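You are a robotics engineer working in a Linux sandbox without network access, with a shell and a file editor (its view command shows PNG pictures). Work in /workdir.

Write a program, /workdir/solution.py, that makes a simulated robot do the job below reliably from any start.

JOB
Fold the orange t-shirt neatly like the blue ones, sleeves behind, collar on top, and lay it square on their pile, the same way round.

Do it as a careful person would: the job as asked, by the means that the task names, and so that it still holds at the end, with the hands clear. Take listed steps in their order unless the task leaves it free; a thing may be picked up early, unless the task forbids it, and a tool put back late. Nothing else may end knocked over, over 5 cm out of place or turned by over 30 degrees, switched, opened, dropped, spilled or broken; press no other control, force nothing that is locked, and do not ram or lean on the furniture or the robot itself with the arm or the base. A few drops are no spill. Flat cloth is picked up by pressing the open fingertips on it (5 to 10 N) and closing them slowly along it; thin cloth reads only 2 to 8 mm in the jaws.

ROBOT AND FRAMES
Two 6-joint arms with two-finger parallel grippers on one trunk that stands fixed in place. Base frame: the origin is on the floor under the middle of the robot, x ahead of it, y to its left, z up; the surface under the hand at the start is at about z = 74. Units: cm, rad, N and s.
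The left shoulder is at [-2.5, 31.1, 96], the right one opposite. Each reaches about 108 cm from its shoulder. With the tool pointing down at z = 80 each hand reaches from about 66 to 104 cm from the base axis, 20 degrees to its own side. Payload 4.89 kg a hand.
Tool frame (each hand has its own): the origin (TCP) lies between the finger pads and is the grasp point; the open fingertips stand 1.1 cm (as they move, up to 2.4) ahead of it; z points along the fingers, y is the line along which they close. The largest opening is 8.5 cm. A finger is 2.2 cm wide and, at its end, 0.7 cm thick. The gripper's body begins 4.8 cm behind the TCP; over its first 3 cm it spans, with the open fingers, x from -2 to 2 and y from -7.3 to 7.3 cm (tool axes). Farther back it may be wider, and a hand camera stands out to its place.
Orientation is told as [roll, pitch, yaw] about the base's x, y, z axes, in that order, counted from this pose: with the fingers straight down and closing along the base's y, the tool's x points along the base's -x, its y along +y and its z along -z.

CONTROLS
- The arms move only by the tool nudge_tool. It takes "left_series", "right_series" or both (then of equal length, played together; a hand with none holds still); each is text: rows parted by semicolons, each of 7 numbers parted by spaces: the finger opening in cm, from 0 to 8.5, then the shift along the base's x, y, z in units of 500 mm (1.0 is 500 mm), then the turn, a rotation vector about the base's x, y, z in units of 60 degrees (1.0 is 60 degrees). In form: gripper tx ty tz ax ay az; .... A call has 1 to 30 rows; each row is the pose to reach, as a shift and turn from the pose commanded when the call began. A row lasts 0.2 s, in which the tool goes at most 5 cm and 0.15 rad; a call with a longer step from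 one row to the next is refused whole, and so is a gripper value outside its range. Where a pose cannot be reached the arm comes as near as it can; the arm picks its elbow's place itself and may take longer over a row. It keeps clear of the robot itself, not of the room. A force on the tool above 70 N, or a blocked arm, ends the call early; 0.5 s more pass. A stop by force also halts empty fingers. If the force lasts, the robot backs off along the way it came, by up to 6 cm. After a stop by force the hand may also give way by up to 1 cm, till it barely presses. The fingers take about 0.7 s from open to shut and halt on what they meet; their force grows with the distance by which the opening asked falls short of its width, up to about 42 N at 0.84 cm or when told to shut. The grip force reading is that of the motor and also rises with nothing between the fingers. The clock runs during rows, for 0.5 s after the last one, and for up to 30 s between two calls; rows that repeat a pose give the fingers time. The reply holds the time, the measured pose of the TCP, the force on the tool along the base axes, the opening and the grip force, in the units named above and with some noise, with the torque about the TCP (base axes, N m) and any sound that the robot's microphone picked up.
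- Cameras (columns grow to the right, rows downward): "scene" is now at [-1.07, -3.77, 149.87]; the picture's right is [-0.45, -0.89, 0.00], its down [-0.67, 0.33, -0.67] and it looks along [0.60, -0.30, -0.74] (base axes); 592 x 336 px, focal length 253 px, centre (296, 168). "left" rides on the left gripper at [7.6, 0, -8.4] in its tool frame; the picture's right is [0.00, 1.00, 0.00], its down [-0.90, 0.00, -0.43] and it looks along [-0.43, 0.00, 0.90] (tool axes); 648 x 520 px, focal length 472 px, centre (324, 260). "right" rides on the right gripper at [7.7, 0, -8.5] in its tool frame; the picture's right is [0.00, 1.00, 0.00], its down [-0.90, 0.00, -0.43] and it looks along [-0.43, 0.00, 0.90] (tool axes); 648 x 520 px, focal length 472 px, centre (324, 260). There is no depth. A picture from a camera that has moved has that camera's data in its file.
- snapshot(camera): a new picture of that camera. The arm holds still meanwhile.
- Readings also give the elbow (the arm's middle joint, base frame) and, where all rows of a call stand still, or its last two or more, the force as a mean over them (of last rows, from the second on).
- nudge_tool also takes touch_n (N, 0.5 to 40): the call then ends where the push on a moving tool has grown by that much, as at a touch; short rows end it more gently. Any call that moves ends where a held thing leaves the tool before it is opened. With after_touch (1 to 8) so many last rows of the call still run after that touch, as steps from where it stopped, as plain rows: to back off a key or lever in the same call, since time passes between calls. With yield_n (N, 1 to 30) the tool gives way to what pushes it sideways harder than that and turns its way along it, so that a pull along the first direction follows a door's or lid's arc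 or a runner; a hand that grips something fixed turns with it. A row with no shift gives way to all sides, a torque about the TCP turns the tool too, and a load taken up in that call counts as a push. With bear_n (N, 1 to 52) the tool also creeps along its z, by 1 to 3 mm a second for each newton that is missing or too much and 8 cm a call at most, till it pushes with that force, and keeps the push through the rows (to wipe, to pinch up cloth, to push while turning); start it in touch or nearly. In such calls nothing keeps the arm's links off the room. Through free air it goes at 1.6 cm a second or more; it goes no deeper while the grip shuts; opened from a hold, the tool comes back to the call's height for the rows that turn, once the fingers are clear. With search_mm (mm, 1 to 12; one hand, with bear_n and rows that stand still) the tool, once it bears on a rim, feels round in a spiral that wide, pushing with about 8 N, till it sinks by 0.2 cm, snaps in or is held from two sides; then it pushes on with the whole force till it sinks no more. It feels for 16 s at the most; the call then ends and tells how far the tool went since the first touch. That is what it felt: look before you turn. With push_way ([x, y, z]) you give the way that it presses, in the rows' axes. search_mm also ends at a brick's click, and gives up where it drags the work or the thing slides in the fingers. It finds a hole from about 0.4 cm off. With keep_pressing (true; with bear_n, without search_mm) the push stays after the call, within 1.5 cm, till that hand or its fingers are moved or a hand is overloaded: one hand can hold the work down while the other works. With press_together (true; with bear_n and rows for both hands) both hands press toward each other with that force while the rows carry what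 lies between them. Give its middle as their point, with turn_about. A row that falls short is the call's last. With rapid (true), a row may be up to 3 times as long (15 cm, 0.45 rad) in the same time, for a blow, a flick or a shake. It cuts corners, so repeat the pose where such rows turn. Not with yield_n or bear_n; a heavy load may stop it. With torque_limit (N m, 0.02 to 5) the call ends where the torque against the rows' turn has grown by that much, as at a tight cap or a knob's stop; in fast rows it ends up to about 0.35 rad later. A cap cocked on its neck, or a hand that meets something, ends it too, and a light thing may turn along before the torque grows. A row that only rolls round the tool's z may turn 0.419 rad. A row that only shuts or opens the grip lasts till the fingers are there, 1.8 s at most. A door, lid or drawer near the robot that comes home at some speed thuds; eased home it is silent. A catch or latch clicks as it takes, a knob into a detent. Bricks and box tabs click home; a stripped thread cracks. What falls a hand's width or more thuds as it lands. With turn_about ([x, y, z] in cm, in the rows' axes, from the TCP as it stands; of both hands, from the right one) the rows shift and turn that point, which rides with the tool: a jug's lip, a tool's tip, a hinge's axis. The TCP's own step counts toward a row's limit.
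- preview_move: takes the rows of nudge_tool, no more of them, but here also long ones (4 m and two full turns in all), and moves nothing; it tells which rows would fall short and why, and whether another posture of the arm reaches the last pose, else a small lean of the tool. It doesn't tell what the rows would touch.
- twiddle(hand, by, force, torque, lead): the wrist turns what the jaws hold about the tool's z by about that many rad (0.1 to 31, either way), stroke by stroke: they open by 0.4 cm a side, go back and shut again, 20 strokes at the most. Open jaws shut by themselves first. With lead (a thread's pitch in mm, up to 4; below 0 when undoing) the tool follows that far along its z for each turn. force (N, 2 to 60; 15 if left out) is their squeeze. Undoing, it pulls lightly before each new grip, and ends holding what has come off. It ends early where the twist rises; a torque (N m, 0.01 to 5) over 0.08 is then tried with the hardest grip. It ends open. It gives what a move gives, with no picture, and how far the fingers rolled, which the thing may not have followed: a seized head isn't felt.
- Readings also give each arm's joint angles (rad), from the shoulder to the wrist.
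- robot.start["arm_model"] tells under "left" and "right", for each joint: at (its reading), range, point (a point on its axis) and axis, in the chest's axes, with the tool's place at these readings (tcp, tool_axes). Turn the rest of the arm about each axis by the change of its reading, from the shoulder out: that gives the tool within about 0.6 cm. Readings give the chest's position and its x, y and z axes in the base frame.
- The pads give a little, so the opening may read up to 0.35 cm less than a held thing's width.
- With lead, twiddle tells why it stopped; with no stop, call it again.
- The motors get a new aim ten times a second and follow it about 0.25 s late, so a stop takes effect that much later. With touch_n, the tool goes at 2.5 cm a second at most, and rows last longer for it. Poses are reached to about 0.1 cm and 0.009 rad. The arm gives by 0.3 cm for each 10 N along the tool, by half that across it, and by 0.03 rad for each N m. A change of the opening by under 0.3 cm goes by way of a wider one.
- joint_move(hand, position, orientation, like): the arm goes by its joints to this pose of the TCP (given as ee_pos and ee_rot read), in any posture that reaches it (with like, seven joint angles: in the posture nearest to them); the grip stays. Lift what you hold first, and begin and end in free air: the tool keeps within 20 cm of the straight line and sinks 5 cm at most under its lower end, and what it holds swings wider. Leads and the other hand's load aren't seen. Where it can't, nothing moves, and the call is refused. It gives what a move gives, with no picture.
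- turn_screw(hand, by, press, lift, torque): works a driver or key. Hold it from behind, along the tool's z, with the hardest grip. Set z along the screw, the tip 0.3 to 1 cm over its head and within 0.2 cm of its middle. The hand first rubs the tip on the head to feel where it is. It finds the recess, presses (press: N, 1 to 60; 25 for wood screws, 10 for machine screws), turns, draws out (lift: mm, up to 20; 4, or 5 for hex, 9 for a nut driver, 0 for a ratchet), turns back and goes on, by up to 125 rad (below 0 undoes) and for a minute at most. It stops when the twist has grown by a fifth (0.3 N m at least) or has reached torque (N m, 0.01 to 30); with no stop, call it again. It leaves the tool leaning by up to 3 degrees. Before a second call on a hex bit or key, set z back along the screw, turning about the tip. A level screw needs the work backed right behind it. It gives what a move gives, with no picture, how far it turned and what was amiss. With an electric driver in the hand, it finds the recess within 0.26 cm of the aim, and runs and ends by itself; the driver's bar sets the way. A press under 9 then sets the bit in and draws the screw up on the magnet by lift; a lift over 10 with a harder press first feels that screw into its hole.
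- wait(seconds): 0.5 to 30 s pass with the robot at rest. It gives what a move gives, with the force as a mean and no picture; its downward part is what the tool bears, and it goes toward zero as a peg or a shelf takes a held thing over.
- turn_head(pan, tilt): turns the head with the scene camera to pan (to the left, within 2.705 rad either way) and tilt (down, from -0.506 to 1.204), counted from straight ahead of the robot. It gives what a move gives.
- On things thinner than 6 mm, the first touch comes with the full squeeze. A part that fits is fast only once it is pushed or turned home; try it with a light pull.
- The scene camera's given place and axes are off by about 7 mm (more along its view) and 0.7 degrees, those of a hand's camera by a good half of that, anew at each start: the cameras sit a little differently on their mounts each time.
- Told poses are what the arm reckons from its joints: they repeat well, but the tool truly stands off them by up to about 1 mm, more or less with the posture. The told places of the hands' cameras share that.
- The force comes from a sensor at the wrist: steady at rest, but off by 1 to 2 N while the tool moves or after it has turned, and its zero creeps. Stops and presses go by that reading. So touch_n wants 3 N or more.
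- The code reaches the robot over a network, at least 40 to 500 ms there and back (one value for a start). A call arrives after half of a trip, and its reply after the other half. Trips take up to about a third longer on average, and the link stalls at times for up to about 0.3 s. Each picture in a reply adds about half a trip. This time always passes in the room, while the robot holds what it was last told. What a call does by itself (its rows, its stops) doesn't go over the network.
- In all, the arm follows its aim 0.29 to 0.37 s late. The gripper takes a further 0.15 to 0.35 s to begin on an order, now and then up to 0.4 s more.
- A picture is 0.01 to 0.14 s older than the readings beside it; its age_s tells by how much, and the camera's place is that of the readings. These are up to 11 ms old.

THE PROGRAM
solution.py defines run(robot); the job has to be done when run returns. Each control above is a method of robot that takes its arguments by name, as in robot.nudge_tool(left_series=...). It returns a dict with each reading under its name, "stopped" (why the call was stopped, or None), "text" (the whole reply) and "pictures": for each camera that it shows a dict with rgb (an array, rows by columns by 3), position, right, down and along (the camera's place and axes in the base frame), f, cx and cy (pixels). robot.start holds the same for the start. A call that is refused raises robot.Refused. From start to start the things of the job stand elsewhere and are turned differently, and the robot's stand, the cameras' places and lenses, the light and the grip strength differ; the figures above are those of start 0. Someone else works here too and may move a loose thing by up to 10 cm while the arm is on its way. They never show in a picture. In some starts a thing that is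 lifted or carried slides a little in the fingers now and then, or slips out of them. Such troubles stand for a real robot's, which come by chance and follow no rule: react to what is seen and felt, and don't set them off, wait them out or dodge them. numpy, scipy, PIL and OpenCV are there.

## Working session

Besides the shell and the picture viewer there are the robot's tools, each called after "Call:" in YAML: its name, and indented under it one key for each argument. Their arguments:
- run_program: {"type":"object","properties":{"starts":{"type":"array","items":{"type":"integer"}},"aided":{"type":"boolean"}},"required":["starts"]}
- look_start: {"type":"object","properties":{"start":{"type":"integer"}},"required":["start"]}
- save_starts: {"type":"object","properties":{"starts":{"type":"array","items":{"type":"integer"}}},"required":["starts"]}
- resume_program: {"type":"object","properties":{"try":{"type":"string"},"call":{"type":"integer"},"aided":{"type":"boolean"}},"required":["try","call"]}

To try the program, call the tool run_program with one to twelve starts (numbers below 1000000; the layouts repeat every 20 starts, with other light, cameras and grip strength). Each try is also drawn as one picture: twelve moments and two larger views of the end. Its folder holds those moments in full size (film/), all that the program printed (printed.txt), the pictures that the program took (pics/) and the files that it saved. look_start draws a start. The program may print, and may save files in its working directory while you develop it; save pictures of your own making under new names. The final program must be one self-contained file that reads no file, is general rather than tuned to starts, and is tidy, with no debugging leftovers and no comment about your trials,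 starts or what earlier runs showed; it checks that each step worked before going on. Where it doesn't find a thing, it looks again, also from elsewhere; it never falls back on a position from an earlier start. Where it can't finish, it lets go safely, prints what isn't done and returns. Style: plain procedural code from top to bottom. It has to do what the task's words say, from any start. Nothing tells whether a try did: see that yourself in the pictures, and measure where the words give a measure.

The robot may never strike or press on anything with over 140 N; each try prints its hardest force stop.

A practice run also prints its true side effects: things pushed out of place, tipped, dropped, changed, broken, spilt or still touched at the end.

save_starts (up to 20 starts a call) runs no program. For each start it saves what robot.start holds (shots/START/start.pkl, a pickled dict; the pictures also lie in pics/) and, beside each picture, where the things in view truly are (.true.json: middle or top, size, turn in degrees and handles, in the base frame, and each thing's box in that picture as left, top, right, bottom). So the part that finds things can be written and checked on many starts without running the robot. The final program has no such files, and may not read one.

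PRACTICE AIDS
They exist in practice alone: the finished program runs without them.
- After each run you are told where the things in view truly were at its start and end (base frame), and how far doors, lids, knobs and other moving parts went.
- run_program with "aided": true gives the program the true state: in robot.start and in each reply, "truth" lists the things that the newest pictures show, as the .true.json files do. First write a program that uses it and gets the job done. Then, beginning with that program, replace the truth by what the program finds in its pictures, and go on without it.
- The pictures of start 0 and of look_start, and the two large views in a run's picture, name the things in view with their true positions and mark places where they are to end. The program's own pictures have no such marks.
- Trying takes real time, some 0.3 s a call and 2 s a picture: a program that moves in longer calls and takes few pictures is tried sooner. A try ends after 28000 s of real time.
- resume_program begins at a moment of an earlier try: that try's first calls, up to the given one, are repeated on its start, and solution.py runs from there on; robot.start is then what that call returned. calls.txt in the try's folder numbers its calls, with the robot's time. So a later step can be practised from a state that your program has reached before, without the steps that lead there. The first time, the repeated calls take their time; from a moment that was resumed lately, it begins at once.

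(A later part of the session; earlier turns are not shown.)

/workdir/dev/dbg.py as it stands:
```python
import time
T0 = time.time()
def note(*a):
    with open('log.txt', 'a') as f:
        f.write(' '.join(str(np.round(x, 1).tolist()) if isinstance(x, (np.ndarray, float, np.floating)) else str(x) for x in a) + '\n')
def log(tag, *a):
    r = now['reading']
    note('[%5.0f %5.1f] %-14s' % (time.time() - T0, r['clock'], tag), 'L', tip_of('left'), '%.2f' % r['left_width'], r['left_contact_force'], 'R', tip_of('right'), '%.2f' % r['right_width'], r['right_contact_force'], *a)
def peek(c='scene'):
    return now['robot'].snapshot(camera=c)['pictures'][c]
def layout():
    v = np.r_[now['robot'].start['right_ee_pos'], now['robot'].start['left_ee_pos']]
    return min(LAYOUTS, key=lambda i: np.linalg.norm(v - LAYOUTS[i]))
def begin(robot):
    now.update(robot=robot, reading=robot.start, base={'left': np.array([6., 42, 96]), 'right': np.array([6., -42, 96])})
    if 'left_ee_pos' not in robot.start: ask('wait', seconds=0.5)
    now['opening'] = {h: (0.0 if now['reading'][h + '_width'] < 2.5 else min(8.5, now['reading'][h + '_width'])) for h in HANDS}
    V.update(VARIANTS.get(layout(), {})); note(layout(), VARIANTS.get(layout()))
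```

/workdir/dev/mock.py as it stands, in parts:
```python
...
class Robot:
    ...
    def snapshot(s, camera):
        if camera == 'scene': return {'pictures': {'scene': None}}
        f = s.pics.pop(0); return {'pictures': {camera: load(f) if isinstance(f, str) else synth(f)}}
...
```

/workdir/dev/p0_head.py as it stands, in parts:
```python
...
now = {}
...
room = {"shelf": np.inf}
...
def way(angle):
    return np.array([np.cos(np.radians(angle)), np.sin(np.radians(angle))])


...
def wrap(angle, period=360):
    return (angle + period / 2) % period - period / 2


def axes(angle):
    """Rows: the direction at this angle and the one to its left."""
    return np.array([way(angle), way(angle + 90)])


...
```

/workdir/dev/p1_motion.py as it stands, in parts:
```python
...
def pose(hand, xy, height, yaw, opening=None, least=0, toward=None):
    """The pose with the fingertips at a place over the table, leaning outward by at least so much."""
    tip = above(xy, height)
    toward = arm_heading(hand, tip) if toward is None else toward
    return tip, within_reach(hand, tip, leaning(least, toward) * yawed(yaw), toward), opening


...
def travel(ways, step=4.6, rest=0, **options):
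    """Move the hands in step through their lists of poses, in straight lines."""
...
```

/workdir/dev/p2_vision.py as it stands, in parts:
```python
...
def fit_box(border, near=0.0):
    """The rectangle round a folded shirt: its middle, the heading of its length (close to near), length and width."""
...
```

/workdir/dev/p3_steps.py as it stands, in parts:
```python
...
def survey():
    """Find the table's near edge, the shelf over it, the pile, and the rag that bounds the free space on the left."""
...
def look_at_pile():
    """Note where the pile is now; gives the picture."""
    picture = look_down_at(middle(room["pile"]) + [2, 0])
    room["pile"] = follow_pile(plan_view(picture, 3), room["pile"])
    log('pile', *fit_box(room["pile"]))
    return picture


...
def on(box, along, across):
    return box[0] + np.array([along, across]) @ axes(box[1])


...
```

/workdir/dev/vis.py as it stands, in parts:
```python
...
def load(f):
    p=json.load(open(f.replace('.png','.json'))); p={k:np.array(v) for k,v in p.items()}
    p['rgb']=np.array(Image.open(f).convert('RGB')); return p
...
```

```bash
cd /workdir/dev; cat p3_steps.py
```

```text
# ---------------------------------------------------------------- looking

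def picture_from(hand):
    return now["robot"].snapshot(camera=hand)["pictures"][hand]


def parked():
    return pose("left", (40, 24), 32, -30, 8.5)


def overview(colour, height=0.5):
    """Look at the table from high up, if need be from several places: the plan view and the colour's outline."""
    for xy in ((38, -36), (38, -56), (32, -16)):
        travel({"left": [parked()], "right": [pose("right", xy, 70.6, 0, 8.5)]})
        view = plan_view(picture_from("right"), height)
        border = outline(view, colour)
        if border is not None:
            return view, border
    raise Trouble(f"no {colour} shirt is in sight")


def look_down_at(xy):
    """A picture from straight above a place, or from as near to that as the right arm gets."""
    tip, turn = above(xy - [3, 0], 44), leaning(-20, 0)
    while extension("right", tip, pointing(turn)) > REACH:
        tip[:2] += unit(now["base"]["right"][:2] - tip[:2])
    travel({"right": [(tip, turn, 8.5)]})
    return picture_from("right")


def seen(border, name):
    if border is None:
        raise Trouble(f"{name} is not in sight")
    return border


def survey():
    """Find the table's near edge, the shelf over it, the pile, and the rag that bounds the free space on the left."""
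    view, pile = overview("blue", 1.5)
    rag = outline(view, "green")
    if rag is None:
        rag = pile + [0, np.ptp(pile[:, 1]) + 65]
    picture = look_down_at(np.array([middle(pile)[0], pile[:, 1].max() - 14]))
    pile = seen(outline(plan_view(picture, 3), "blue"), "the pile")
    if "front" not in room:
        table = plan_view(picture, 0)
        room.update(front=table_edge(table, pile, 0, 0.6, 6, 0), wall=table_edge(table, pile, 1, 3.5, 13, 0.4))
    room.update(shelf=room["front"] + 57, left=rag[:, 1].min(), rag=rag, pile=pile)
    log('survey', room['front'], room['wall'], room['left'], *fit_box(pile))


def look_at_pile():
    """Note where the pile is now; gives the picture."""
    picture = look_down_at(middle(room["pile"]) + [2, 0])
    room["pile"] = follow_pile(plan_view(picture, 3), room["pile"])
    log('pile', *fit_box(room["pile"]))
    return picture


# ---------------------------------------------------------------- opening the shirt out

def pair(centre, angle, span, height, yaws):
    """Poses of both hands, the left one toward this angle from the centre."""
    return {hand: pose(hand, centre + SIDE[hand] * span / 2 * way(angle), height, yaw) for hand, yaw in zip(HANDS, yaws)}


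def together(*stations, **options):
    travel({hand: [station[hand] for station in stations] for hand in HANDS}, **options)


def inward_from(border, tip):
    return heading(border[abs(np.linalg.norm(border - tip, axis=1) - 5) < 0.5].mean(0) - tip)


def take_tip(border, toward):
    """Pinch, with the right hand, the tip of the shirt that sticks out most, or most toward a heading."""
    centre = middle(border)
    distance = np.linalg.norm(border - centre, axis=1)
    spots = border + 3.5 * (centre - border) / distance[:, None]
    on_pile = depth_in(room["pile"], spots)
    awkward = (spots[:, 0] < room["front"] + 3) | (abs(on_pile) < 4) | (depth_in(room["rag"], spots) > -6)
    best = ((distance if toward is None else border @ way(toward)) - 100 * awkward).argmax()
    pinch({"right": (spots[best], heading(centre - spots[best]) + 90, 20)}, opening=7,
          surface=0.2 + PILE_TOP * (on_pile[best] > 0), even=True)
    log('pinch 1')


def lay_out_diagonally():
    """Trail the held shirt over the table, take its far end in the left hand, and lay it down stretched."""
    front, left = room["front"], room["left"]
    x = front + 22
    travel({"right": [pose("right", (50, -30), 40, 30, least=30), pose("right", (x, left - 4), 80.5, 30, least=55),
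                      pose("right", (x, left - 29.5), 65.3, 15, least=45), pose("right", (x, left - 55), 48, 0, least=30)],
            "left": [parked()] * 3 + [pose("left", (x - 5, left - 1), 30, -60)]})
    check_hold("right")
    tail = seen(outline(plan_view(picture_from("left")), "orange", least=20), "the shirt's end")
    tip = farthest(tail, (0, 1))
    log('trail', tip)
    if tip[1] < left - 36:
        raise Trouble("the shirt hangs doubled up")
    inward = inward_from(tail, tip)
    pinch({"left": (tip + 4 * way(inward), inward + 90, -80)}, opening=6, surface=0.2, even=True)
    x = front + 5
    travel({"left": [pose("left", (x + 12, left - 6), 34, -80), pose("left", (x, left + 4), 48, -70)],
            "right": [pose("right", (x + 12, left - 58), 48, 20), pose("right", (x, left - 62), 48, 45)]})
    log('lifted')
    y = left + 8.5 - stretch(8, 3)
    log('diagonal')
    travel({"left": [pose("left", (x + 4, left + 7), 39, -70), pose("left", (x + 47, left + 6), 15, -70),
                     pose("left", (x + 45, left - 14), 7, -70)],
            "right": [pose("right", (x + 4, y), 39, 45), pose("right", (x + 47, y), 4, 45)]})
    let_go({"left": 90, "right": -90})


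def put_down():
    """Lay whatever is held along the table and open both hands; gives the heading toward its free end, if any."""
    holding = [hand for hand in HANDS if now["opening"][hand] == 0 and now["reading"][hand + "_width"] > 0.08][-1:]
    travel({hand: [shifted(hand, [0, 0, max(0, TABLE + 20 - tip_of(hand)[2])], None if hand in holding else 8.5)]
            for hand in HANDS}, step=2)
    for hand in holding:
        x, y = room["front"] + 24, room["left"] - 32
        aside = {"left": [parked()], "right": [pose("right", (36, y - 45), 50, 0)]}
        travel({other: poses for other, poses in aside.items() if other != hand})
        yaw = -15 - 45 * SIDE[hand]
        travel({hand: [pose(hand, (x, y - 12 * SIDE[hand]), 66, yaw, least=45), pose(hand, (x, y + 22 * SIDE[hand]), 5, yaw)]})
        let_go({hand: 90 * SIDE[hand]}, 6)
        return -90 * SIDE[hand]
    return None


def open_out(toward):
    """Lay the shirt face down with its neck and shoulders flat; gives the collar's place and the way it faces."""
    border = overview("orange", 1.5)[1]
    for _ in range(V['rounds']):
        try:
            take_tip(border, toward)
            lay_out_diagonally()
            toward = 180
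        except Trouble as trouble:
            print("Opening the shirt again:", trouble)
            log('trouble', trouble); peek()
            toward = put_down()
        view, border = overview("orange")
        place, facing, misfit = find_collar(border)
        log('collar', place, facing, misfit * 10, area(border), find_print(view, border) is not None)
        if misfit < 0.5 and abs(wrap(facing + 145)) < 25 and find_print(view, border) is None:
            return place, facing
    raise Trouble("the shirt does not open out")


# ---------------------------------------------------------------- folding

def on(box, along, across):
    return box[0] + np.array([along, across]) @ axes(box[1])


def shoulder_edge(across):
    return np.interp(abs(across), HALF_SHIRT[:7, 1], HALF_SHIRT[:7, 0])


def strip_place():
    """Where the long strip is to lie, slanting as far as the left arm allows: its collar and the way that faces."""
    for angle in range(52, 91, 2):
        u, v = axes(angle)
        x = max(room["front"] + 2, 33) + 65 * u[0] - 14 * v[0]
        edge = polyline(np.array([(-40, 14), (-3, 14), (0, 8), (0, -8)])) @ axes(angle) + [x, 0]
        y = max(y for y in np.arange(-40, 3, 0.5) + room["left"] if cKDTree(room["rag"]).query(edge + [0, y])[0].min() > 2.5)
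        if np.linalg.norm(np.array([x, y]) - 6 * u - 14 * v - now["base"]["left"][:2]) < 106.5:
            break
    return np.array([x, y]), angle


def hang_by_fold_line(collar):
    """End with the left hand at the shoulder and the right hand at the hem, on the line of one side fold."""
    B, bias = V['B'], V['bias']
    pinch({hand: (on(collar, shoulder_edge(across) - 68, across), collar[1] + 180, -60)
           for hand, across in (("left", -B), ("right", 20))}, opening=4)
    log('shoulders')
    x, y = max(room["front"] + 3, 37), room["left"] - 15

    def held_at(ahead, height, least=0):
        return {"left": pose("left", (x + ahead, y), height, -90 + bias, least=least),
                "right": pose("right", (x + ahead, y - 19.7 - B), height - 4, -90, least=least)}

    lifted = {hand: shifted(hand, [3, 3, 15]) for hand in HANDS}
    if V['early']:
        lifted['left'] = pose('left', lifted['left'][0][:2], 15, -50 + bias)
    together(lifted, held_at(8, 55), held_at(0, 64), rest=4)
    check_hold(*HANDS)
    together(held_at(25, 42, 25), held_at(46, 24, 30), step=3.5)
    travel({"right": [shifted("right", by, 8.5) for by in ([1, 0, 0.5], [2, 0, 1], [2.5, 0, 2], [0, 0, 5])]
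            + [pose("right", (x + 3, y - 15), 42, 0)]})
    border = seen(outline(plan_view(picture_from("right")), "orange"), "the hem")
    hem = border[border[:, 0] < border[:, 0].min() + 12]
    side = (hem[:, 1].min() + hem[:, 1].max()) / 2 + B + 0.5
    log('hem', hem[:, 1].min(), hem[:, 1].max())
    if np.ptp(hem[:, 1]) < 33:
        raise Trouble("the hem does not lie open")
    pinch({"right": (np.array([hem[abs(hem[:, 1] - side) < 1, 0].min() + 2.8, side]), 90, 0)}, opening=5, even=True)
    log('hem pinch')
    return [{"left": pose("left", (x + 38, y - V['side']), 38, -90 + bias, least=30), "right": pose("right", (x + 4, y - 14), 14, 10)},
            pair(np.array([x + 18, y - 13]), 40, 52, 42, (V['late'], 40))]


def fold_sides(collar):
    """Lower the shirt, hung from one fold line, in a zigzag that puts both sides under; gives the strip's heading."""
    B, top, roll = V['B'], V['top'], 40
    lift = hang_by_fold_line(collar)
    length = shoulder_edge(B) - 3
    place, angle = strip_place()
    end = on((place, angle), (length + 2.8) / 2 - 65, B + 1)

    def held_at(across, height, span, roll=0):
        poses = pair(end + across * way(angle + 90), angle, span, height, (angle - 90, angle))
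        poses["left"] = (poses["left"][0], leaning(roll, angle - 90) * poses["left"][1], None)
        return poses

    together(*lift, held_at(3.5, 52, length - 4))
    span = stretch(4, 3.5)
    log('span', span)
    span = np.clip(span, length - 0.5, length + 2.5)
    together(held_at(2.3 - top, top + 4.2, span), held_at(-1.2 - top, top, span), step=2.5)
    together(held_at(-10.5, 15, span - 1, roll / 2), held_at(0, 2.5, span - 3, roll), step=2.5)
    steps = {"left": [(0.1, 0), (0.3, 0), (1.0, -0.5), (2, -1), (3.5, -1), (4.5, 0), (4.5, 10)],
             "right": [(0.1, 0), (0.2, 0), (0.3, 0), (0.4, 0), (1.0, 0.5), (2, 2), (2, 10)]}
    travel({hand: [shifted(hand, np.r_[SIDE[hand] * out * way(angle), up], 4) for out, up in steps[hand]] for hand in HANDS})
    return angle


def fold_in_half(box, border):
    """Lift the strip at its middle and tuck the hem's half under; the right hand keeps its hold. Gives the centre."""
    angle = box[1]
    u = way(angle)
    local = (border - box[0]) @ axes(angle).T
    line = box[2] / 2 - V['length']
    edges = local[abs(local[:, 0] - line) < 1.5, 1]
    spots = {"left": on(box, line, edges.max() - 2.3), "right": on(box, line, edges.min() + 2.3)}
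    pinch({hand: (spots[hand], angle, angle - 90) for hand in HANDS}, opening=6, surface=0.4, even=True)
    log('fold pinch')
    check_hold(*HANDS)
    centre, span = (spots["left"] + spots["right"]) / 2, np.ptp(edges) - 4.1

    def held_at(along, height):
        return pair(centre + along * u, angle + 90, span, height, (angle - 90,) * 2)

    for end in np.arange(-9.5, 5):
        x, y = spots["left"] + end * u
        if x > 39 + 0.3 * max(0, -50 - y) and np.linalg.norm([x, y] - now["base"]["left"][:2]) < 107:
            break
    together(held_at(end / 2 + 18, 18), held_at(end + 44.5, 20), held_at(end + 13, 18), held_at(end + 4.5, 10),
             held_at(end, 2.5), step=3)
    log('tucked', end)
    check_hold(*HANDS)
    back = -pointing(pose_of("left")[1])
    travel({"left": [shifted("left", np.r_[-out * u, 0] + up * back, 4.5)
                     for out, up in [(0.2, 0), (0.5, 0), (1, 0), (1.5, 0.2), (1.5, 2), (1.5, 10)]]})
    return centre + (end + 16.3) * u


# ---------------------------------------------------------------- onto the pile

def rounded(corners):
    """Points, 1 cm apart and ending at the last corner, on a line through these corners with its bends cut off."""
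    path = np.array(corners)
    for _ in range(3):
        cuts = np.stack([0.75 * path[:-1] + 0.25 * path[1:], 0.25 * path[:-1] + 0.75 * path[1:]], 1)
        path = np.r_[path[:1], cuts.reshape(-1, 2), path[-1:]]
    return polyline(path[::-1], 1.0)[::-1]


def towing_path(start, centre, goal, final):
    """A short curve along which the grip brings the shirt in on a final heading, and the pull's heading on the way.

    The shirt follows the grip like a trailer whose axle lies a little beyond its centre.
    """
    arm, distance = np.linalg.norm(start - centre), np.linalg.norm(goal - start)
    length = arm + 80 / arm

    def curve(bends):
        path = rounded([start, bends[:2], bends[2:], goal - min(2, distance / 6) * way(final), goal])
        path[:-1, 1] = np.maximum(path[:-1, 1], room["wall"] + 7)
        axle, pulls = complex(*(start + length * unit(centre - start))), []
        for point in path @ [1, 1j]:
            pulls.append((point - axle) / abs(point - axle))
            axle = point - length * pulls[-1]
        return path, final + wrap(np.angle(pulls, deg=True) - final)

    def cost(bends):
        legs = np.diff([start, bends[:2], bends[2:], goal], axis=0)
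        return (curve(bends)[1][-1] - final) ** 2 + np.linalg.norm(legs, axis=1).sum()

    guess = np.r_[(2 * start + goal) / 3, (start + 2 * goal) / 3]
    best = minimize(cost, guess, method="Nelder-Mead",
                    options={"initial_simplex": guess + distance / 3 * np.eye(5, 4), "xatol": 0.2, "fatol": 0.1})
    return [part[::-2][::-1] for part in curve(best.x)]


def tow(centre, yaw, goal, final, height, back=0.0):
    """Tow the held shirt, its held edge raised, till the grip is at a goal on the pile."""
    start = tip_of("right")[:2]
    path, pulls = towing_path(start, centre, goal + back * way(final), final)
    note('path', path[::1+len(path)//9], np.array(pulls[::1+len(path)//9]), pulls[-1], final)
    poses = [pose("right", point, min(height, PILE_TOP + 2 + np.linalg.norm(point - path[-1]) * (height - 5) / V['ramp']),
                  yaw + wrap(pull - heading(start - centre))) for point, pull in zip(path, pulls)]
    poses.append((above(goal, PILE_TOP + 1.4), poses[-1][1], None))
    travel({"right": poses}, step=3.5)
    log('towed')


def fold_edge(box, border, across):
    """Where along its box the folded edge of the shirt lies, at a place across it."""
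    local = (border - box[0]) @ axes(box[1]).T
    return np.median(local[(local[:, 0] < 0) & (abs(local[:, 1] - across) < 3), 0])


def lay_on_pile(centre, angle):
    pile = fit_box(room["pile"])
    grip = (tip_of("right")[:2] - centre) @ axes(angle).T
    V['ramp'] = 36
    tow(centre, angle - 83, on(pile, grip[0] + V['short'], grip[1] + V['aside']), pile[1] + heading(grip) - 3, 8, 0 if V['short'] else 2)
    let_go({"right": pile[1] - 165}, 5)
    travel({"left": [parked()]})
    V['ramp'] = 4
    for k in range(3):
        border = seen(outline(plan_view(look_at_pile(), PILE_TOP + 1.4), "orange"), "the folded shirt")
        pile = fit_box(room["pile"])
        box = fit_box(border, pile[1])
        error = (box[0] - pile[0]) @ axes(pile[1]).T
        log('end', error, box[1] - pile[1], box[2], box[3])
        if k == 2 or error[0] < 1:
            break
        bite, across = V['bite'], V['across'] * (box[3] / 2 - 3)
        spot = on(box, fold_edge(box, border, across) + bite, across)
        pinch({"right": (spot, box[1], box[1] - 90)}, opening=bite + 1.8, surface=PILE_TOP + 0.7, tilt=V['tilt'])
        log('edge')
        goal = on(pile, bite - pile[2] / 2 - 0.4, across)
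        tow(middle(border), box[1] - 90, goal, pile[1] + heading(spot - middle(border)) - box[1], V['height'], V['back'])
        let_go({"right": pile[1] + 180}, 5)


def trial():
    survey()
    angle = fold_sides(open_out(None))
    view, border = overview("orange", 1.0)
    box = fit_box(border, angle)
    pr = (find_print(view, border) - box[0]) @ axes(box[1]).T
    log('strip', *box, (pr[:, 1].max() + pr[:, 1].min()) / 2, np.ptp(pr[:, 1]))
    if box[3] > 36 or box[2] < 55:
        return
    look_at_pile()
    travel({"right": [pose("right", box[0] + [0, -15], 30, box[1] - 90)]})
    lay_on_pile(fold_in_half(box, border), box[1])


def run(robot):
    begin(robot)
    try:
        trial()
    except Exception as e:
        import traceback
        note(traceback.format_exc()[-700:]); log('trouble'); peek()
```

```bash
cd /workdir/dev; cat variants.py build.py m1.py show.py tops.py; ls /workdir /workdir/runs 2>/dev/null
```

```text
V=dict(rounds=3,B=11.8,top=26.2,bias=-60,early=1,side=0,late=-50,length=36.7,short=9,aside=-0.5,bite=3.5,across=0,tilt=12,height=6.5,back=0.5)
VARIANTS={40:dict(),45:dict(bias=-80,bite=2.5),46:dict(early=0,bias=-80,height=10),49:dict(bias=-40,late=-100,bite=4.5),
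50:dict(side=6,height=10),51:dict(late=-100,across=-1,back=2),53:dict(bias=-80,late=-100,short=6,back=1.5),54:dict(early=0,bias=-40,side=6,short=0,aside=-0.5),
55:dict(short=6,bite=2.5,tilt=20),57:dict(early=0,late=-100,short=6,back=0,tilt=0),58:dict(bias=-40,side=6,late=-100,short=13,height=10),59:dict(side=6,short=13,height=13)}
import pickle,sys
exec(open('variants.py').read())
L={}
for n in VARIANTS:
    s=pickle.load(open('../shots/%d/start.pkl'%n,'rb')); L[n]=[round(float(x),2) for x in list(s['right_ee_pos'])+list(s['left_ee_pos'])]
t=''.join(open(f).read() for f in ('p0_head.py','p1_motion.py','p2_vision.py','dbg.py'))+'LAYOUTS = %r\nV = %r\nVARIANTS = %r\n'%(L,V,VARIANTS)+open('p3_steps.py').read()
open('../solution.py','w').write(t); print(sorted(VARIANTS))
from mock import *
import os,glob
for n in map(int,sys.argv[1:]):
    G={}; exec(open('../solution.py').read(),G); G['note']=lambda *a: print(*[np.round(x,1).tolist() if isinstance(x,(np.ndarray,float)) else x for x in a if not isinstance(x,list)])
    G['peek']=lambda *a:None; G['follow_pile']=lambda v,p:p
    fp=G['find_print']; calls=[]
    def find_print(v,b): calls.append(1); return None if len(calls)<3 else b
    G['find_print']=find_print
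    r=max((sorted(glob.glob('../runs/%s_start%d/pics/*right.png'%k)) for k in (('010',n%20),('012',n%20),('013',n%20+20))),key=len)
    pics=[r[1],r[2],r[1],'../runs/005_start1/pics/008_left.png',shirt(G,(58,-48),-140),shirt(G,(105,-30),2)]
    sp=G['strip_place']
    def place():
        c,a=sp(); g=G['fit_box'](G['room']['pile']); pics.extend([shirt(G,c,a,14),r[2]]+[shirt(G,G['on'](g,18+x,y),g[1]+t,14,29) for x,y,t in ((10,3,5),(2,1,0),(0,0,0))]); return c,a
    G['strip_place']=place
    G['run'](Robot(n,pics,G))
import sys,glob,re
run=sys.argv[1]; tags=sys.argv[2].split(','); only=sys.argv[3:]
for d in sorted(glob.glob('/workdir/runs/%s_start*'%run)):
    if only and d.split('start')[1] not in only: continue
    L=open(d+'/log.txt').read().split('\n'); print('==',d.split('start')[1],L[0])
    for l in L[1:]:
        m=re.match(r'\[ *(\d+) +([\d.]+)\] (.{14}) L (\[.*?\]) (\S+) (\[.*?\]) R (\[.*?\]) (\S+) (\[.*?\])(.*)',l)
        if m:
            t=m[3].strip()
            if t in tags: print('  ',m[2],t,m[10])
            elif t+'+' in tags: print('  ',m[2],t,m[4],m[5],m[7],m[8],m[10])
        elif re.match(r'\S*(Error|Trouble|Refused)',l) or l.split(' ')[0] in tags: print('  ',l[:250])
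import sys,glob
from vis import *
def tops(files,out,cols=4,s=4,x=(110,15),y=(20,-100),z=74.4):
    ims=[]
    for f in files:
        im=top(load(f),z,x,y,s); im=np.clip(im*(150/np.percentile(im[im.max(2)>45],75)),0,255).astype('u1'); cv2.putText(im,f.split('runs/')[-1].replace('/pics',''),(30,im.shape[0]-5),0,.45,(0,255,255),1); ims.append(im)
    while len(ims)%cols: ims.append(ims[0]*0)
    Image.fromarray(np.vstack([np.hstack(ims[i:i+cols]) for i in range(0,len(ims),cols)])).save(out)
def crops(items,out,cols=4,s=7,size=(60,60)):
    """items: (file,z); centred on the orange patch"""
    ims=[]
    for f,z in items:
        p=load(f); v=top(p,z,(120,10),(30,-125),2).astype(float); m=(v[...,0]>1.6*v[...,1]+5)&(v[...,0]>2.2*v[...,2])
        r,c=np.nonzero(m); cx,cy=(120-np.median(r)/2,30-np.median(c)/2) if len(r) else (60,-80)
        cx,cy=int(cx),int(cy)
        im=top(p,z,(cx+size[0]//2,cx-size[0]//2),(cy+size[1]//2,cy-size[1]//2),s); im=np.clip(im*(170/np.percentile(im[im.max(2)>45],80)),0,255).astype('u1'); cv2.putText(im,f.split('runs/')[-1].replace('/pics',''),(30,im.shape[0]-5),0,.45,(0,255,255),1); ims.append(im)
    while len(ims)%cols: ims.append(ims[0]*0)
    Image.fromarray(np.vstack([np.hstack(ims[i:i+cols]) for i in range(0,len(ims),cols)])).save(out)
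def pics(run,n,cam='right'): return sorted(glob.glob(f'../runs/{run}_start{n}/pics/*{cam}.png'))
G={}; exec(open('p0_head.py').read()+open('p1_motion.py').read()+open('p2_vision.py').read(),G)
def upright(f,z,near,size=(76,44),s=8):
    p=load(f); view=G['plan_view'](p,z); b=G['outline'](view,'orange'); box=G['fit_box'](b,near)
    a,c=np.meshgrid(np.arange(size[0]/2,-size[0]/2,-1/s),np.arange(size[1]/2,-size[1]/2,-1/s),indexing='ij')
    xy=box[0]+np.stack([a,c],-1)@G['axes'](box[1]); P=np.dstack([xy,np.full(a.shape,74+z)])-p['position']
    d=P@p['along']; im=cv2.remap(p['rgb'],np.float32(P@p['right']/d*p['f']+p['cx']-.5),np.float32(P@p['down']/d*p['f']+p['cy']-.5),cv2.INTER_CUBIC)
    im=np.clip(im*(200/np.percentile(im[...,0],80)),0,255).astype('u1'); h,w=im.shape[:2]
    for k in (-14,0,14): 
        for r in range(0,h,8): cv2.circle(im,(int(w/2+k*s),r),0,(0,255,255),1)
    for k in (-18,18):
        for r in range(0,w,8): cv2.circle(im,(r,int(h/2+k*s)),0,(0,255,255),1)
    cv2.putText(im,f.split('runs/')[-1].split('/')[0]+' %.1f x %.1f  %.0f'%(box[2],box[3],box[1]),(3,12),0,.45,(255,255,0),1); return im
def grid(ims,out,cols):
    ims=list(ims)
    while len(ims)%cols: ims.append(ims[0]*0)
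    Image.fromarray(np.vstack([np.hstack(ims[i:i+cols]) for i in range(0,len(ims),cols)])).save(out)
/workdir:
dev
pics
runs
shots
solution.py
start0

/workdir/runs:
002_start1
003_start0
004_start0
004_start1
004_start2
004_start3
005_start0
005_start1
005_start10
005_start11
005_start2
005_start3
005_start4
005_start5
005_start6
005_start7
005_start8
005_start9
006_start1
007_start1
008_start0
008_start1
008_start10
008_start11
008_start13
008_start15
008_start19
008_start2
008_start4
008_start5
008_start8
008_start9
009_start0
009_start1
009_start12
009_start16
009_start19
009_start2
009_start3
009_start4
009_start5
009_start6
009_start7
009_start9
010_start0
010_start1
010_start12
010_start16
010_start19
010_start2
010_start3
010_start4
010_start5
010_start6
010_start7
010_start9
011_start0
012_start0
012_start1
012_start10
012_start12
012_start16
012_start19
012_start2
012_start3
012_start4
012_start7
012_start8
012_start9
013_start20
013_start25
013_start26
013_start29
013_start30
013_start31
013_start33
013_start34
013_start35
013_start37
013_start38
013_start39
015_start40
015_start45
015_start46
015_start49
015_start50
015_start51
015_start53
015_start54
015_start55
015_start57
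015_start58
015_start59
```

```bash
cd /workdir/dev; ls ../runs/015_start40 ../runs/015_start40/pics ../runs/015_start40/film; python3 show.py 015 strip,end,towed,pile 40 46 49 50; cat mock.py
```

```text
../runs/015_start40:
calls.txt
film
film.png
log.txt
pics
printed.txt
solution.py

../runs/015_start40/film:
00_0s.png
01_15s.png
02_33s.png
03_49s.png
04_62s.png
05_77s.png
06_93s.png
07_106s.png
08_121s.png
09_143s.png
10_161s.png
11_173s.png

../runs/015_start40/pics:
000_left.json
000_left.png
000_right.json
000_right.png
000_scene.json
000_scene.png
002_right.json
002_right.png
005_right.json
005_right.png
007_right.json
007_right.png
014_left.json
014_left.png
026_right.json
026_right.png
035_right.json
035_right.png
048_right.json
048_right.png
051_right.json
051_right.png
067_right.json
067_right.png
075_right.json
075_right.png
== 40 40 {}
   110.1 strip  [60.4, -41.0] 55.3 66.5 27.0 -0.1 17.5
   113.8 pile  [52.7, -89.9] 9.3 35.7 27.5
   145.3 towed 
   156.0 pile  [51.1, -90.0] 3.0 35.7 27.5
   156.0 end  [10.9, -2.7] 8.0 34.0 25.7
   167.8 towed 
   173.1 pile  [51.4, -89.9] 2.4 35.7 27.5
   173.1 end  [0.9, -0.8] -9.7 36.1 26.8
== 46 46 {'early': 0, 'bias': -80, 'height': 10}
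   114.5 strip  [63.2, -36.4] 55.9 66.3 26.8 0.3 17.5
   118.2 pile  [58.6, -81.7] -12.1 35.7 27.6
   <run_path>.Trouble: the right hand fell short
== 49 49 {'bias': -40, 'late': -100, 'bite': 4.5}
   112.3 strip  [56.3, -49.9] 65.1 67.6 26.8 -1.5 17.6
   116.6 pile  [53.0, -99.3] -13.0 35.8 27.2
   <run_path>.Trouble: the right hand fell short
== 50 50 {'side': 6, 'height': 10}
   103.1 strip  [60.3, -40.9] 53.3 65.3 28.1 1.3 17.4
   106.3 pile  [47.2, -80.9] -10.0 35.8 27.6
   136.0 towed 
   146.9 pile  [45.4, -81.7] -23.7 35.8 27.6
   146.9 end  [10.1, 0.3] 14.3 33.2 24.6
   158.1 towed 
   163.8 pile  [45.4, -81.8] -24.0 35.8 27.6
   163.8 end  [1.1, -1.2] 7.2 36.2 25.9
   173.7 towed 
   179.5 pile  [45.5, -81.8] -23.9 35.8 27.6
   179.5 end  [0.3, -0.9] 4.6 36.1 25.5
"""Kinematic stand-in: checks row limits and reach, replays given pictures."""
import pickle, numpy as np, sys
from scipy.spatial.transform import Rotation as R
from vis import load
class Robot:
    class Refused(Exception): pass
    def __init__(s, n, pics, G):
        s.start = pickle.load(open('../shots/%d/start.pkl' % n, 'rb')); s.r = dict(s.start); s.pics = pics; s.G = G
    def nudge_tool(s, **k):
        r = dict(s.r)
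        for h in ('left', 'right'):
            if h + '_series' not in k: continue
            rows = np.array([[float(x) for x in t.split()] for t in k[h + '_series'].split(';')]); assert len(rows) <= 30
            if 'touch_n' in k: rows = rows[:max(1, len(rows) // 2)]
            p0, r0 = np.array(r[h + '_ee_pos']), R.from_euler('xyz', r[h + '_ee_rot']); p, q = p0, r0; worst = 0
            for w in rows:
                p1, q1 = p0 + w[1:4] * 50, R.from_rotvec(w[4:] * np.pi / 3) * r0
                m = 3 if k.get('rapid') else 1
                assert np.linalg.norm(p1 - p) <= 5 * m and (q1 * q.inv()).magnitude() <= .15 * m and 0 <= w[0] <= 8.5, (p1 - p, w)
                p, q = p1, q1; a = q.apply([0, 0, -1]); e = s.G['extension'](h, p + 2.4 * a, a)
                if e > worst: worst, at = e, p
            if worst > 81.5: print('   REACH', h, round(worst, 1), at.round())
            r[h + '_ee_pos'], r[h + '_ee_rot'], r[h + '_width'] = list(p), list(q.as_euler('xyz')), max(w[0], .5)
        r['clock'] += .2 * len(rows) + .8; s.r = r; return r
    def wait(s, seconds): s.r['clock'] += seconds; return s.r
    def turn_head(s, **k): return s.r
    def snapshot(s, camera):
        if camera == 'scene': return {'pictures': {'scene': None}}
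        f = s.pics.pop(0); return {'pictures': {camera: load(f) if isinstance(f, str) else synth(f)}}
def synth(poly):
    import cv2
    im = np.full((900, 900, 3), 128, 'u1'); p = dict(position=np.array([60, -45, 574.]), right=np.array([0, -1., 0]), down=np.array([-1., 0, 0]), along=np.array([0, 0, -1.]), f=2500, cx=450, cy=450)
    cv2.fillPoly(im, [np.int32(np.c_[450 - (poly[:, 1] + 45) * 5, 450 - (poly[:, 0] - 60) * 5])], (200, 80, 30)); p['rgb'] = im; return p
def shirt(G, c, ang, half=99, low=0):
    H = G['HALF_SHIRT']; P = G['polyline'](np.r_[H, H[::-1] * [1, -1]]); P[:, 1] = P[:, 1].clip(-half, half); P[:, 0] = P[:, 0].clip(low, 99) - 65
    return P @ G['axes'](ang) + c
```

View /workdir/start0/pics/000_scene.png

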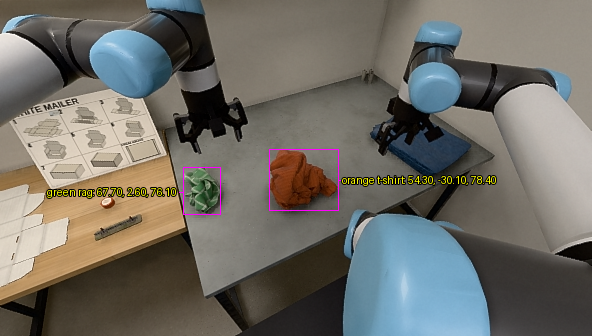

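View /workdir/runs/015_start40/film.png

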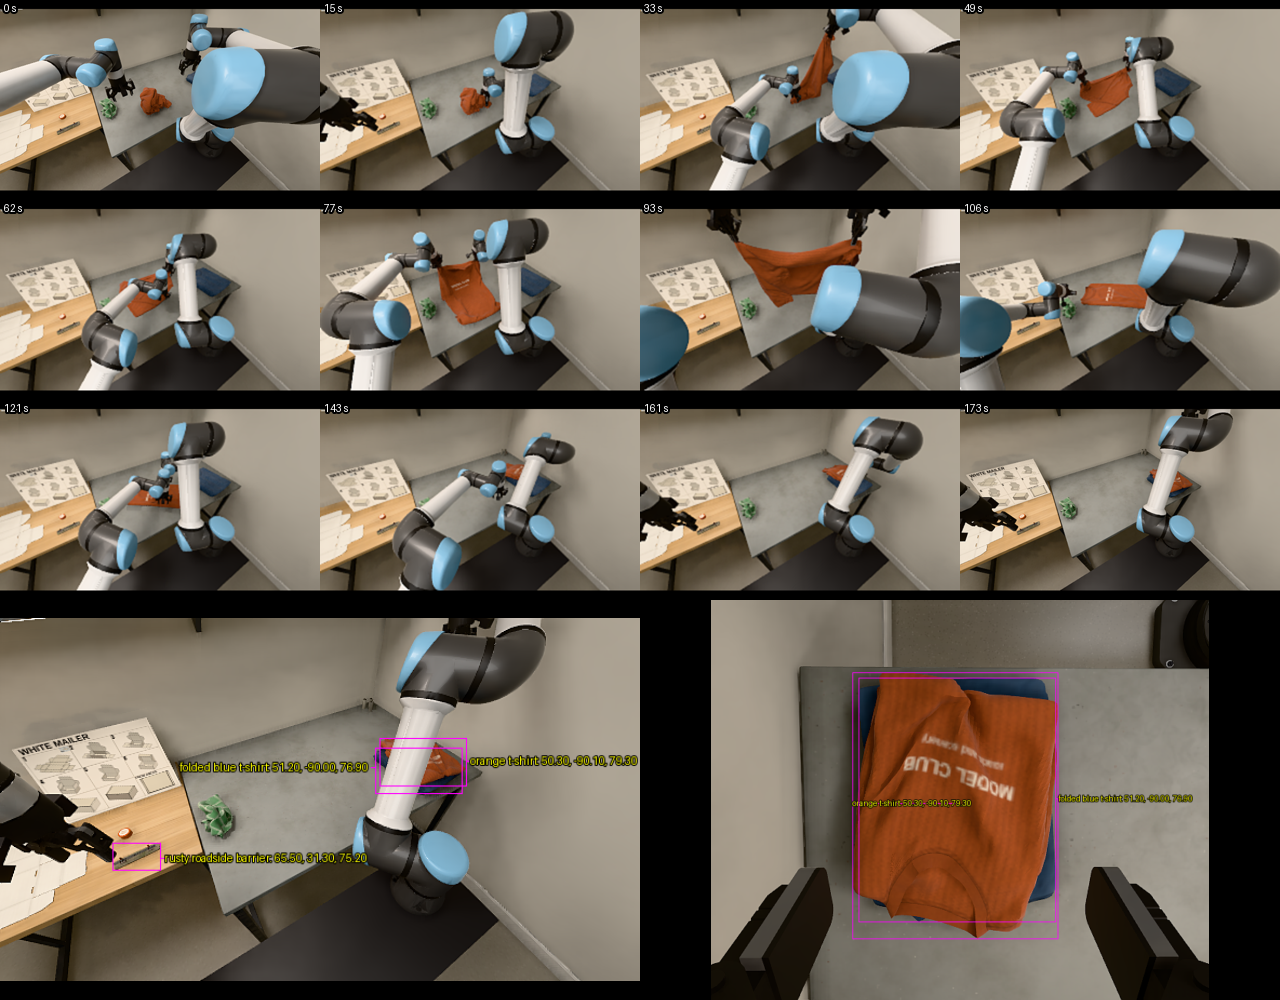

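```bash
cd /workdir/dev; cp p3_steps.py old_p3_015.py
python3 - <<'E'
t=open('p3_steps.py').read()
i=t.index('# ---------------------------------------------------------------- onto the pile')
open('p3_steps.py','w').write(t[:i])
open('old_p4_015.py','w').write(t[i:])
E
cat > p4_pile.py <<'E'
# ---------------------------------------------------------------- onto the pile

def push_pile(side, length, turn):
    """Push the pile with both fingers, at this angle to its heading, along an arc of this length and turn."""
    centre, angle, *size = fit_box(room["pile"])
    depth, half = np.roll(size, side // 90) / 2
    aside = np.clip(-V['c'] ** 2 * np.radians(turn) / length, 7 - half, half - 7)
    yaw = wrap(angle + side + turn / 2 - 20, 180) + 20 - turn / 2

    def station(part, gap, height):
        toward = angle + side + part * turn
        moved = centre + part * length * np.sinc(part * turn / 360) * way(toward - part * turn / 2)
        return pose("right", on((moved, toward), -depth - gap, aside), height, yaw + part * turn, 8.5, V['lean'], toward)

    travel({"right": [station(0, 3, 12), station(0, 3, 2), station(0, 3, -0.4)]})
    travel({"right": [station(part, 0.8, -0.4) for part in np.linspace(0, 1, 2 + int(length))]}, step=2)
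    log('pushed', side, length, turn, aside)
    travel({"right": [station(1, 3, -0.4), station(1, 4, 12)]})
    room["pile"] = (room["pile"] - centre) @ axes(turn) + centre + length * np.sinc(turn / 360) * way(angle + side + turn / 2)
    log('expected', *fit_box(room["pile"]))

E
cat > x_push.py <<'E'
def truth():
    r = now['robot'].snapshot(camera='right')
    note('truth', [ {k: v for k, v in t.items() if k not in ('box',)} for t in r['truth'] if 'blue' in str(t)])
def trial():
    survey()
    truth()
    for p in V['pushes']:
        push_pile(*p)
        look_at_pile()
    truth()
E
cat > x_run.py <<'E'

def run(robot):
    begin(robot)
    try:
        trial()
    except Exception as e:
        import traceback
        note(traceback.format_exc()[-700:]); log('trouble'); peek()
E
cat > build.py <<'E'
import pickle,sys
exec(open('variants.py').read())
L={}
for n in VARIANTS:
    s=pickle.load(open('../shots/%d/start.pkl'%n,'rb')); L[n]=[round(float(x),2) for x in list(s['right_ee_pos'])+list(s['left_ee_pos'])]
t=''.join(open(f).read() for f in ('p0_head.py','p1_motion.py','p2_vision.py','dbg.py'))+'LAYOUTS = %r\nV = %r\nVARIANTS = %r\n'%(L,V,VARIANTS)+''.join(open(f).read() for f in ('p3_steps.py','p4_pile.py',sys.argv[1],'x_run.py'))
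open('../solution.py','w').write(t); compile(t,'s','exec'); print(sorted(VARIANTS))
E
cat > variants.py <<'E'
V=dict(rounds=3,B=11.8,top=26.2,bias=-60,early=1,side=0,late=-50,length=36.7,c=16,lean=20)
VARIANTS={40:dict(pushes=[(0,15,35),(180,15,-35)]),49:dict(pushes=[(0,15,55),(270,5,-20),(180,12,-35)]),
59:dict(pushes=[(0,12,20),(180,12,-20)]),44:dict(pushes=[(0,15,45),(270,4,-20),(180,12,-25)])}
E
python3 build.py x_push.py; cat ../shots/40/pics/*scene.true.json | head -50
```

```text
[40, 44, 49, 59]
{"time_s": 0.0, "things": [{"name": "orange t-shirt", "centre": [54.3, -30.1, 78.4], "corners": [[45.9, -43.9, 74.7], [64.2, -38.8, 75.0], [61.6, -23.5, 80.1], [46.3, -21.8, 74.3]], "top_z": 88.4, "own_corners": [[44.9, -29.7, 74.4], [55.6, -28.4, 74.2], [44.6, -41.8, 75.2], [48.3, -23.3, 74.1]], "lies_open": 0.12, "neck": [64.9, -34.8, 74.4], "box": [259, 145, 318, 197]}, {"name": "green rag", "centre": [67.7, 2.6, 76.1], "corners": [[56.8, 3.7, 76.2], [59.4, -1.3, 75.9], [78.4, -1.1, 75.7], [79.2, 6.9, 75.2]], "top_z": 81.1, "own_corners": [[68.2, 8.7, 74.2], [59.5, 5.1, 74.2], [75.1, 4.7, 76.4], [77.9, 3.9, 74.1]], "lies_open": 0.24, "box": [183, 164, 216, 204]}]}
```

Call:
run_program:
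  starts: [40,44,49,59]
  aided: true

```text
start 40: the program ran to its end; ended at 22 s after 12 calls; force stops 0; side effects: tee pile was pushed out of place; picture: runs/016_start40/film.png
truly, at the start (base frame, cm): orange t-shirt middle [54.3, -30.1, 78.4], its own corners (two of the hem, then the upper outer ends) [[44.9, -29.7, 74.4], [55.6, -28.4, 74.2], [44.6, -41.8, 75.2], [48.3, -23.3, 74.1]], the middle of its top edge [64.9, -34.8, 74.4], 12% lying open; green rag middle [67.7, 2.6, 76.1], its own corners [[68.2, 8.7, 74.2], [59.5, 5.1, 74.2], [75.1, 4.7, 76.4], [77.9, 3.9, 74.1]], 24% lying open
truly, at the end (base frame, cm): orange t-shirt middle [54.3, -30.1, 78.4], its own corners (two of the hem, then the upper outer ends) [[44.9, -29.7, 74.4], [55.6, -28.4, 74.2], [44.6, -41.8, 75.2], [48.3, -23.3, 74.1]], the middle of its top edge [64.9, -34.8, 74.4], 12% lying open; folded blue t-shirt middle [66.8, -83.8, 76.9], turned -48.0 degrees; folded blue t-shirt middle [65.5, -85.0, 74.9], turned -57.0 degrees; model culvert pipe middle [104.5, -105.0, 77.0], turned -90.0 degrees; model culvert pipe middle [109.5, -103.5, 77.0], turned -90.0 degrees; rusty roadside barrier middle [65.5, 31.3, 75.2], turned -86.0 degrees

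start 44: the program ran to its end; ended at 46 s after 21 calls; force stops 0; side effects: tee pile was pushed out of place; picture: runs/016_start44/film.png
truly, at the start (base frame, cm): orange t-shirt middle [47.0, -30.1, 78.4], its own corners (two of the hem, then the upper outer ends) [[37.7, -31.8, 74.4], [47.9, -28.1, 74.2], [40.1, -43.7, 75.2], [39.6, -24.8, 74.1]], the middle of its top edge [58.3, -32.3, 74.4], 12% lying open; green rag middle [57.7, 7.6, 76.1], its own corners [[58.1, 13.7, 74.2], [49.5, 10.1, 74.2], [65.1, 9.7, 76.4], [67.9, 8.9, 74.1]], 24% lying open
truly, at the end (base frame, cm): orange t-shirt middle [47.0, -30.1, 78.4], its own corners (two of the hem, then the upper outer ends) [[37.7, -31.8, 74.4], [47.9, -28.1, 74.2], [40.1, -43.7, 75.2], [39.6, -24.8, 74.1]], the middle of its top edge [58.3, -32.3, 74.4], 12% lying open; rusty roadside barrier middle [55.5, 36.3, 75.2], turned -86.0 degrees; green rag middle [57.7, 7.6, 76.1], its own corners [[58.1, 13.7, 74.2], [49.5, 10.1, 74.2], [65.1, 9.7, 76.4], [67.9, 8.9, 74.1]], 24% lying open; folded blue t-shirt middle [39.9, -86.1, 76.9], turned -71.0 degrees

start 49: the program ran to its end; ended at 18 s after 9 calls; force stops 0; side effects: tee pile was pushed out of place; picture: runs/016_start49/film.png
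truly, at the start (base frame, cm): orange t-shirt middle [56.2, -40.0, 78.4], its own corners (two of the hem, then the upper outer ends) [[47.0, -38.2, 74.4], [57.8, -38.4, 74.2], [45.0, -50.2, 75.2], [51.3, -32.3, 74.1]], the middle of its top edge [66.0, -46.1, 74.4], 12% lying open; green rag middle [67.7, -7.4, 76.1], its own corners [[68.2, -1.3, 74.2], [59.5, -4.9, 74.2], [75.2, -5.3, 76.4], [77.9, -6.1, 74.1]], 24% lying open; rusty roadside barrier middle [65.5, 21.3, 75.2], turned -86.0 degrees
truly, at the end (base frame, cm): orange t-shirt middle [56.2, -40.0, 78.4], its own corners (two of the hem, then the upper outer ends) [[47.0, -38.2, 74.4], [57.8, -38.4, 74.2], [45.0, -50.2, 75.2], [51.3, -32.3, 74.1]], the middle of its top edge [66.0, -46.1, 74.4], 12% lying open; folded blue t-shirt middle [68.1, -95.2, 76.9], turned -53.0 degrees; folded blue t-shirt middle [68.4, -94.7, 74.9], turned -56.0 degrees; rusty roadside barrier middle [65.5, 21.3, 75.2], turned -86.0 degrees

start 59: the program ran to its end; ended at 23 s after 12 calls; force stops 0; side effects: tee pile was pushed out of place; picture: runs/016_start59/film.png
truly, at the start (base frame, cm): orange t-shirt middle [60.7, -33.5, 78.4], its own corners (two of the hem, then the upper outer ends) [[51.4, -31.8, 74.4], [62.2, -31.9, 74.2], [49.5, -43.8, 75.2], [55.7, -25.9, 74.1]], the middle of its top edge [70.5, -39.6, 74.4], 12% lying open; folded blue t-shirt middle [63.2, -80.6, 76.9], turned -85.0 degrees; folded blue t-shirt middle [64.7, -79.5, 74.9], turned -87.0 degrees; green rag middle [77.7, 2.6, 76.1], its own corners [[78.2, 8.6, 74.2], [69.5, 5.1, 74.2], [85.2, 4.7, 76.4], [87.9, 3.8, 74.1]], 24% lying open
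truly, at the end (base frame, cm): orange t-shirt middle [60.7, -33.5, 78.4], its own corners (two of the hem, then the upper outer ends) [[51.4, -31.8, 74.4], [62.2, -31.9, 74.2], [49.5, -43.8, 75.2], [55.7, -25.9, 74.1]], the middle of its top edge [70.5, -39.6, 74.4], 12% lying open; folded blue t-shirt middle [74.5, -78.6, 76.9], turned -68.0 degrees; folded blue t-shirt middle [73.1, -78.4, 74.9], turned -76.0 degrees
```

```bash
cd /workdir/dev; for n in 40 44 49 59; do cut -c1-420 ../runs/016_start$n/log.txt | grep -v '^ '; done
```

```text
40 {'pushes': [(0, 15, 35), (180, 15, -35)]}
[   10   6.3] survey         L [39.9, 24.0, 106.0] 8.52 [-0.1, 1.6, 0.3] R [51.5, -87.7, 118.0] 8.52 [0.7, -0.1, 0.2] 31.2 -114.6 -3.2 [52.7, -89.9] 9.2 35.6 27.5
truth [{'name': 'folded blue t-shirt', 'centre': [52.5, -89.9, 76.9], 'size': [28.6, 37.2, 2.0], 'yaw': -80.0, 'tilt': 0, 'foot_top_z': [76.0, 77.9]}]
[   23  14.4] pushed         L [39.9, 24.0, 106.0] 8.52 [-0.2, 1.5, 0.2] R [57.0, -101.2, 74.4] 8.64 [-7.6, -0.8, 14.3] 0 15 35 -6.7
[   26  15.9] expected       L [39.9, 24.0, 106.0] 8.52 [-0.2, 1.5, 0.2] R [55.3, -103.2, 85.1] 8.52 [-0.8, 0.9, 0.3] [65.9, -83.2] 44.2 35.6 27.5
[   30  18.6] pile           L [40.0, 24.0, 106.0] 8.52 [0.3, 1.6, 0.3] R [59.7, -80.2, 118.1] 8.52 [0.5, -0.3, 0.4] [66.6, -84.0] 39.3 35.6 27.5
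Traceback (most recent call last):
<run_path>.Trouble: the right hand fell short

[   33  21.7] trouble        L [39.9, 24.0, 106.0] 8.52 [-0.2, 1.1, 0.0] R [84.0, -76.4, 89.1] 8.52 [0.9, 0.4, -0.2]
44 {'pushes': [(0, 15, 45), (270, 4, -20), (180, 12, -25)]}
[   10   6.1] survey         L [40.0, 24.0, 106.0] 8.53 [-0.1, -0.3, -0.4] R [41.1, -78.4, 118.1] 8.53 [1.2, 0.8, 0.6] 20.2 -109.8 1.4 [41.9, -80.9] 11.0 35.6 27.6
truth [{'name': 'folded blue t-shirt', 'centre': [42.6, -80.8, 76.9], 'size': [28.6, 37.2, 2.0], 'yaw': -79.0, 'tilt': 0, 'foot_top_z': [76.0, 77.9]}]
[   22  14.9] pushed         L [40.0, 24.0, 106.0] 8.53 [-0.5, -0.8, -0.8] R [49.2, -92.1, 74.2] 8.68 [-6.9, -1.6, 13.0] 0 15 45 -6.8
[   25  16.6] expected       L [40.0, 24.0, 106.0] 8.53 [-0.2, -1.5, -1.0] R [47.6, -94.6, 85.5] 8.53 [-1.0, 1.4, 0.5] [53.7, -73.1] -32.6 28.6 34.3
[   30  20.1] pile           L [40.0, 24.0, 106.0] 8.53 [0.1, -1.3, -0.7] R [52.8, -73.4, 117.9] 8.53 [1.2, 0.3, 0.7] [54.5, -73.7] -39.2 28.6 34.3
[   39  27.2] pushed         L [40.0, 24.0, 106.0] 8.53 [-0.6, -1.6, -0.6] R [70.7, -73.3, 74.1] 8.55 [2.1, 5.7, 9.8] 270 4 -20 7.3
[   41  28.9] expected       L [40.0, 24.0, 106.0] 8.53 [-0.4, -0.9, -1.3] R [73.2, -71.9, 85.5] 8.53 [1.0, 1.6, 0.0] [51.9, -76.2] 29.3 35.6 27.6
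[   46  32.4] pile           L [40.0, 24.0, 106.0] 8.53 [-0.4, -0.4, -0.8] R [50.5, -76.5, 118.0] 8.53 [1.4, 0.7, 0.3] [51.4, -79.1] 35.7 35.6 27.6
[   58  40.4] pushed         L [40.0, 24.0, 106.0] 8.53 [-0.6, -0.8, -0.9] R [60.0, -87.1, 73.6] 8.53 [2.6, 1.4, 1.2] 180 12 -25 6.8
[   60  42.0] expected       L [40.0, 24.0, 106.0] 8.53 [0.2, -1.3, -0.5] R [63.2, -86.4, 86.0] 8.53 [1.1, 0.7, 0.2] [40.5, -83.8] 10.7 35.6 27.6
[   64  44.7] pile           L [40.0, 23.9, 106.0] 8.53 [0.2, -1.1, -1.1] R [38.9, -84.0, 117.9] 8.53 [1.4, -0.3, 0.3] [39.3, -86.0] 17.7 35.6 27.6
truth [{'name': 'folded blue t-shirt', 'centre': [39.9, -86.1, 76.9], 'size': [28.6, 37.2, 2.0], 'yaw': -71.0, 'tilt': 0, 'foot_top_z': [76.0, 77.9]}]
49 {'pushes': [(0, 15, 55), (270, 5, -20), (180, 12, -35)]}
[   10   7.2] survey         L [40.0, 24.0, 106.0] 8.51 [-2.0, 0.9, 0.0] R [50.4, -93.1, 118.0] 8.51 [-0.4, -0.5, -0.7] 30.4 -124.4 -12.8 [53.1, -99.3] -12.5 36.0 27.2
truth [{'name': 'folded blue t-shirt', 'centre': [53.6, -100.2, 76.9], 'size': [28.6, 37.2, 2.0], 'yaw': -105.0, 'tilt': 0, 'foot_top_z': [76.0, 77.9]}]
[   21  15.8] pushed         L [40.0, 24.0, 106.0] 8.51 [-1.7, 0.6, 0.1] R [57.6, -113.0, 73.6] 8.51 [-1.3, -0.2, 0.3] 0 15 55 -6.6
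l()
<run_path>.Trouble: stopped in row 3 (right hand): the arm was blocked (hand on something outside); the commanded pose is now the measured one

[   24  17.8] trouble        L [40.0, 23.9, 106.0] 8.51 [-1.8, 0.8, 0.5] R [57.1, -112.5, 73.4] 8.51 [-0.1, 0.1, 0.1]
59 {'pushes': [(0, 12, 20), (180, 12, -20)]}
[   11   7.6] survey         L [40.0, 24.0, 106.0] 8.51 [-2.3, -0.7, -0.5] R [60.1, -78.6, 118.1] 8.51 [-0.9, 0.4, -0.5] 40.6 -111.6 -2.8 [62.7, -80.1] 4.4 35.4 27.4
truth [{'name': 'folded blue t-shirt', 'centre': [63.2, -80.6, 76.9], 'size': [28.6, 37.2, 2.0], 'yaw': -85.0, 'tilt': 0, 'foot_top_z': [76.0, 77.9]}]
[   23  16.2] pushed         L [39.9, 24.1, 106.0] 8.51 [-1.9, -0.4, -1.2] R [59.8, -91.1, 74.6] 8.67 [-9.0, 0.2, 19.7] 0 12 20 -6.7
[   26  17.8] expected       L [40.0, 24.0, 106.0] 8.51 [-1.5, -0.7, -0.4] R [57.5, -92.0, 85.0] 8.51 [-0.5, 0.4, -0.1] [74.2, -77.2] 24.4 35.4 27.4
[   29  20.3] pile           L [40.0, 24.0, 106.0] 8.51 [-2.1, -0.7, -0.2] R [63.1, -72.2, 118.0] 8.51 [-1.6, 1.0, -0.5] [73.1, -78.2] 18.6 35.4 27.4
Traceback (most recent call last):
<run_path>.Trouble: the right hand fell short

[   31  22.4] trouble        L [40.0, 24.0, 106.0] 8.51 [-0.3, -1.0, -0.2] R [73.2, -74.0, 107.6] 8.51 [-1.6, 0.3, -0.1]
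```

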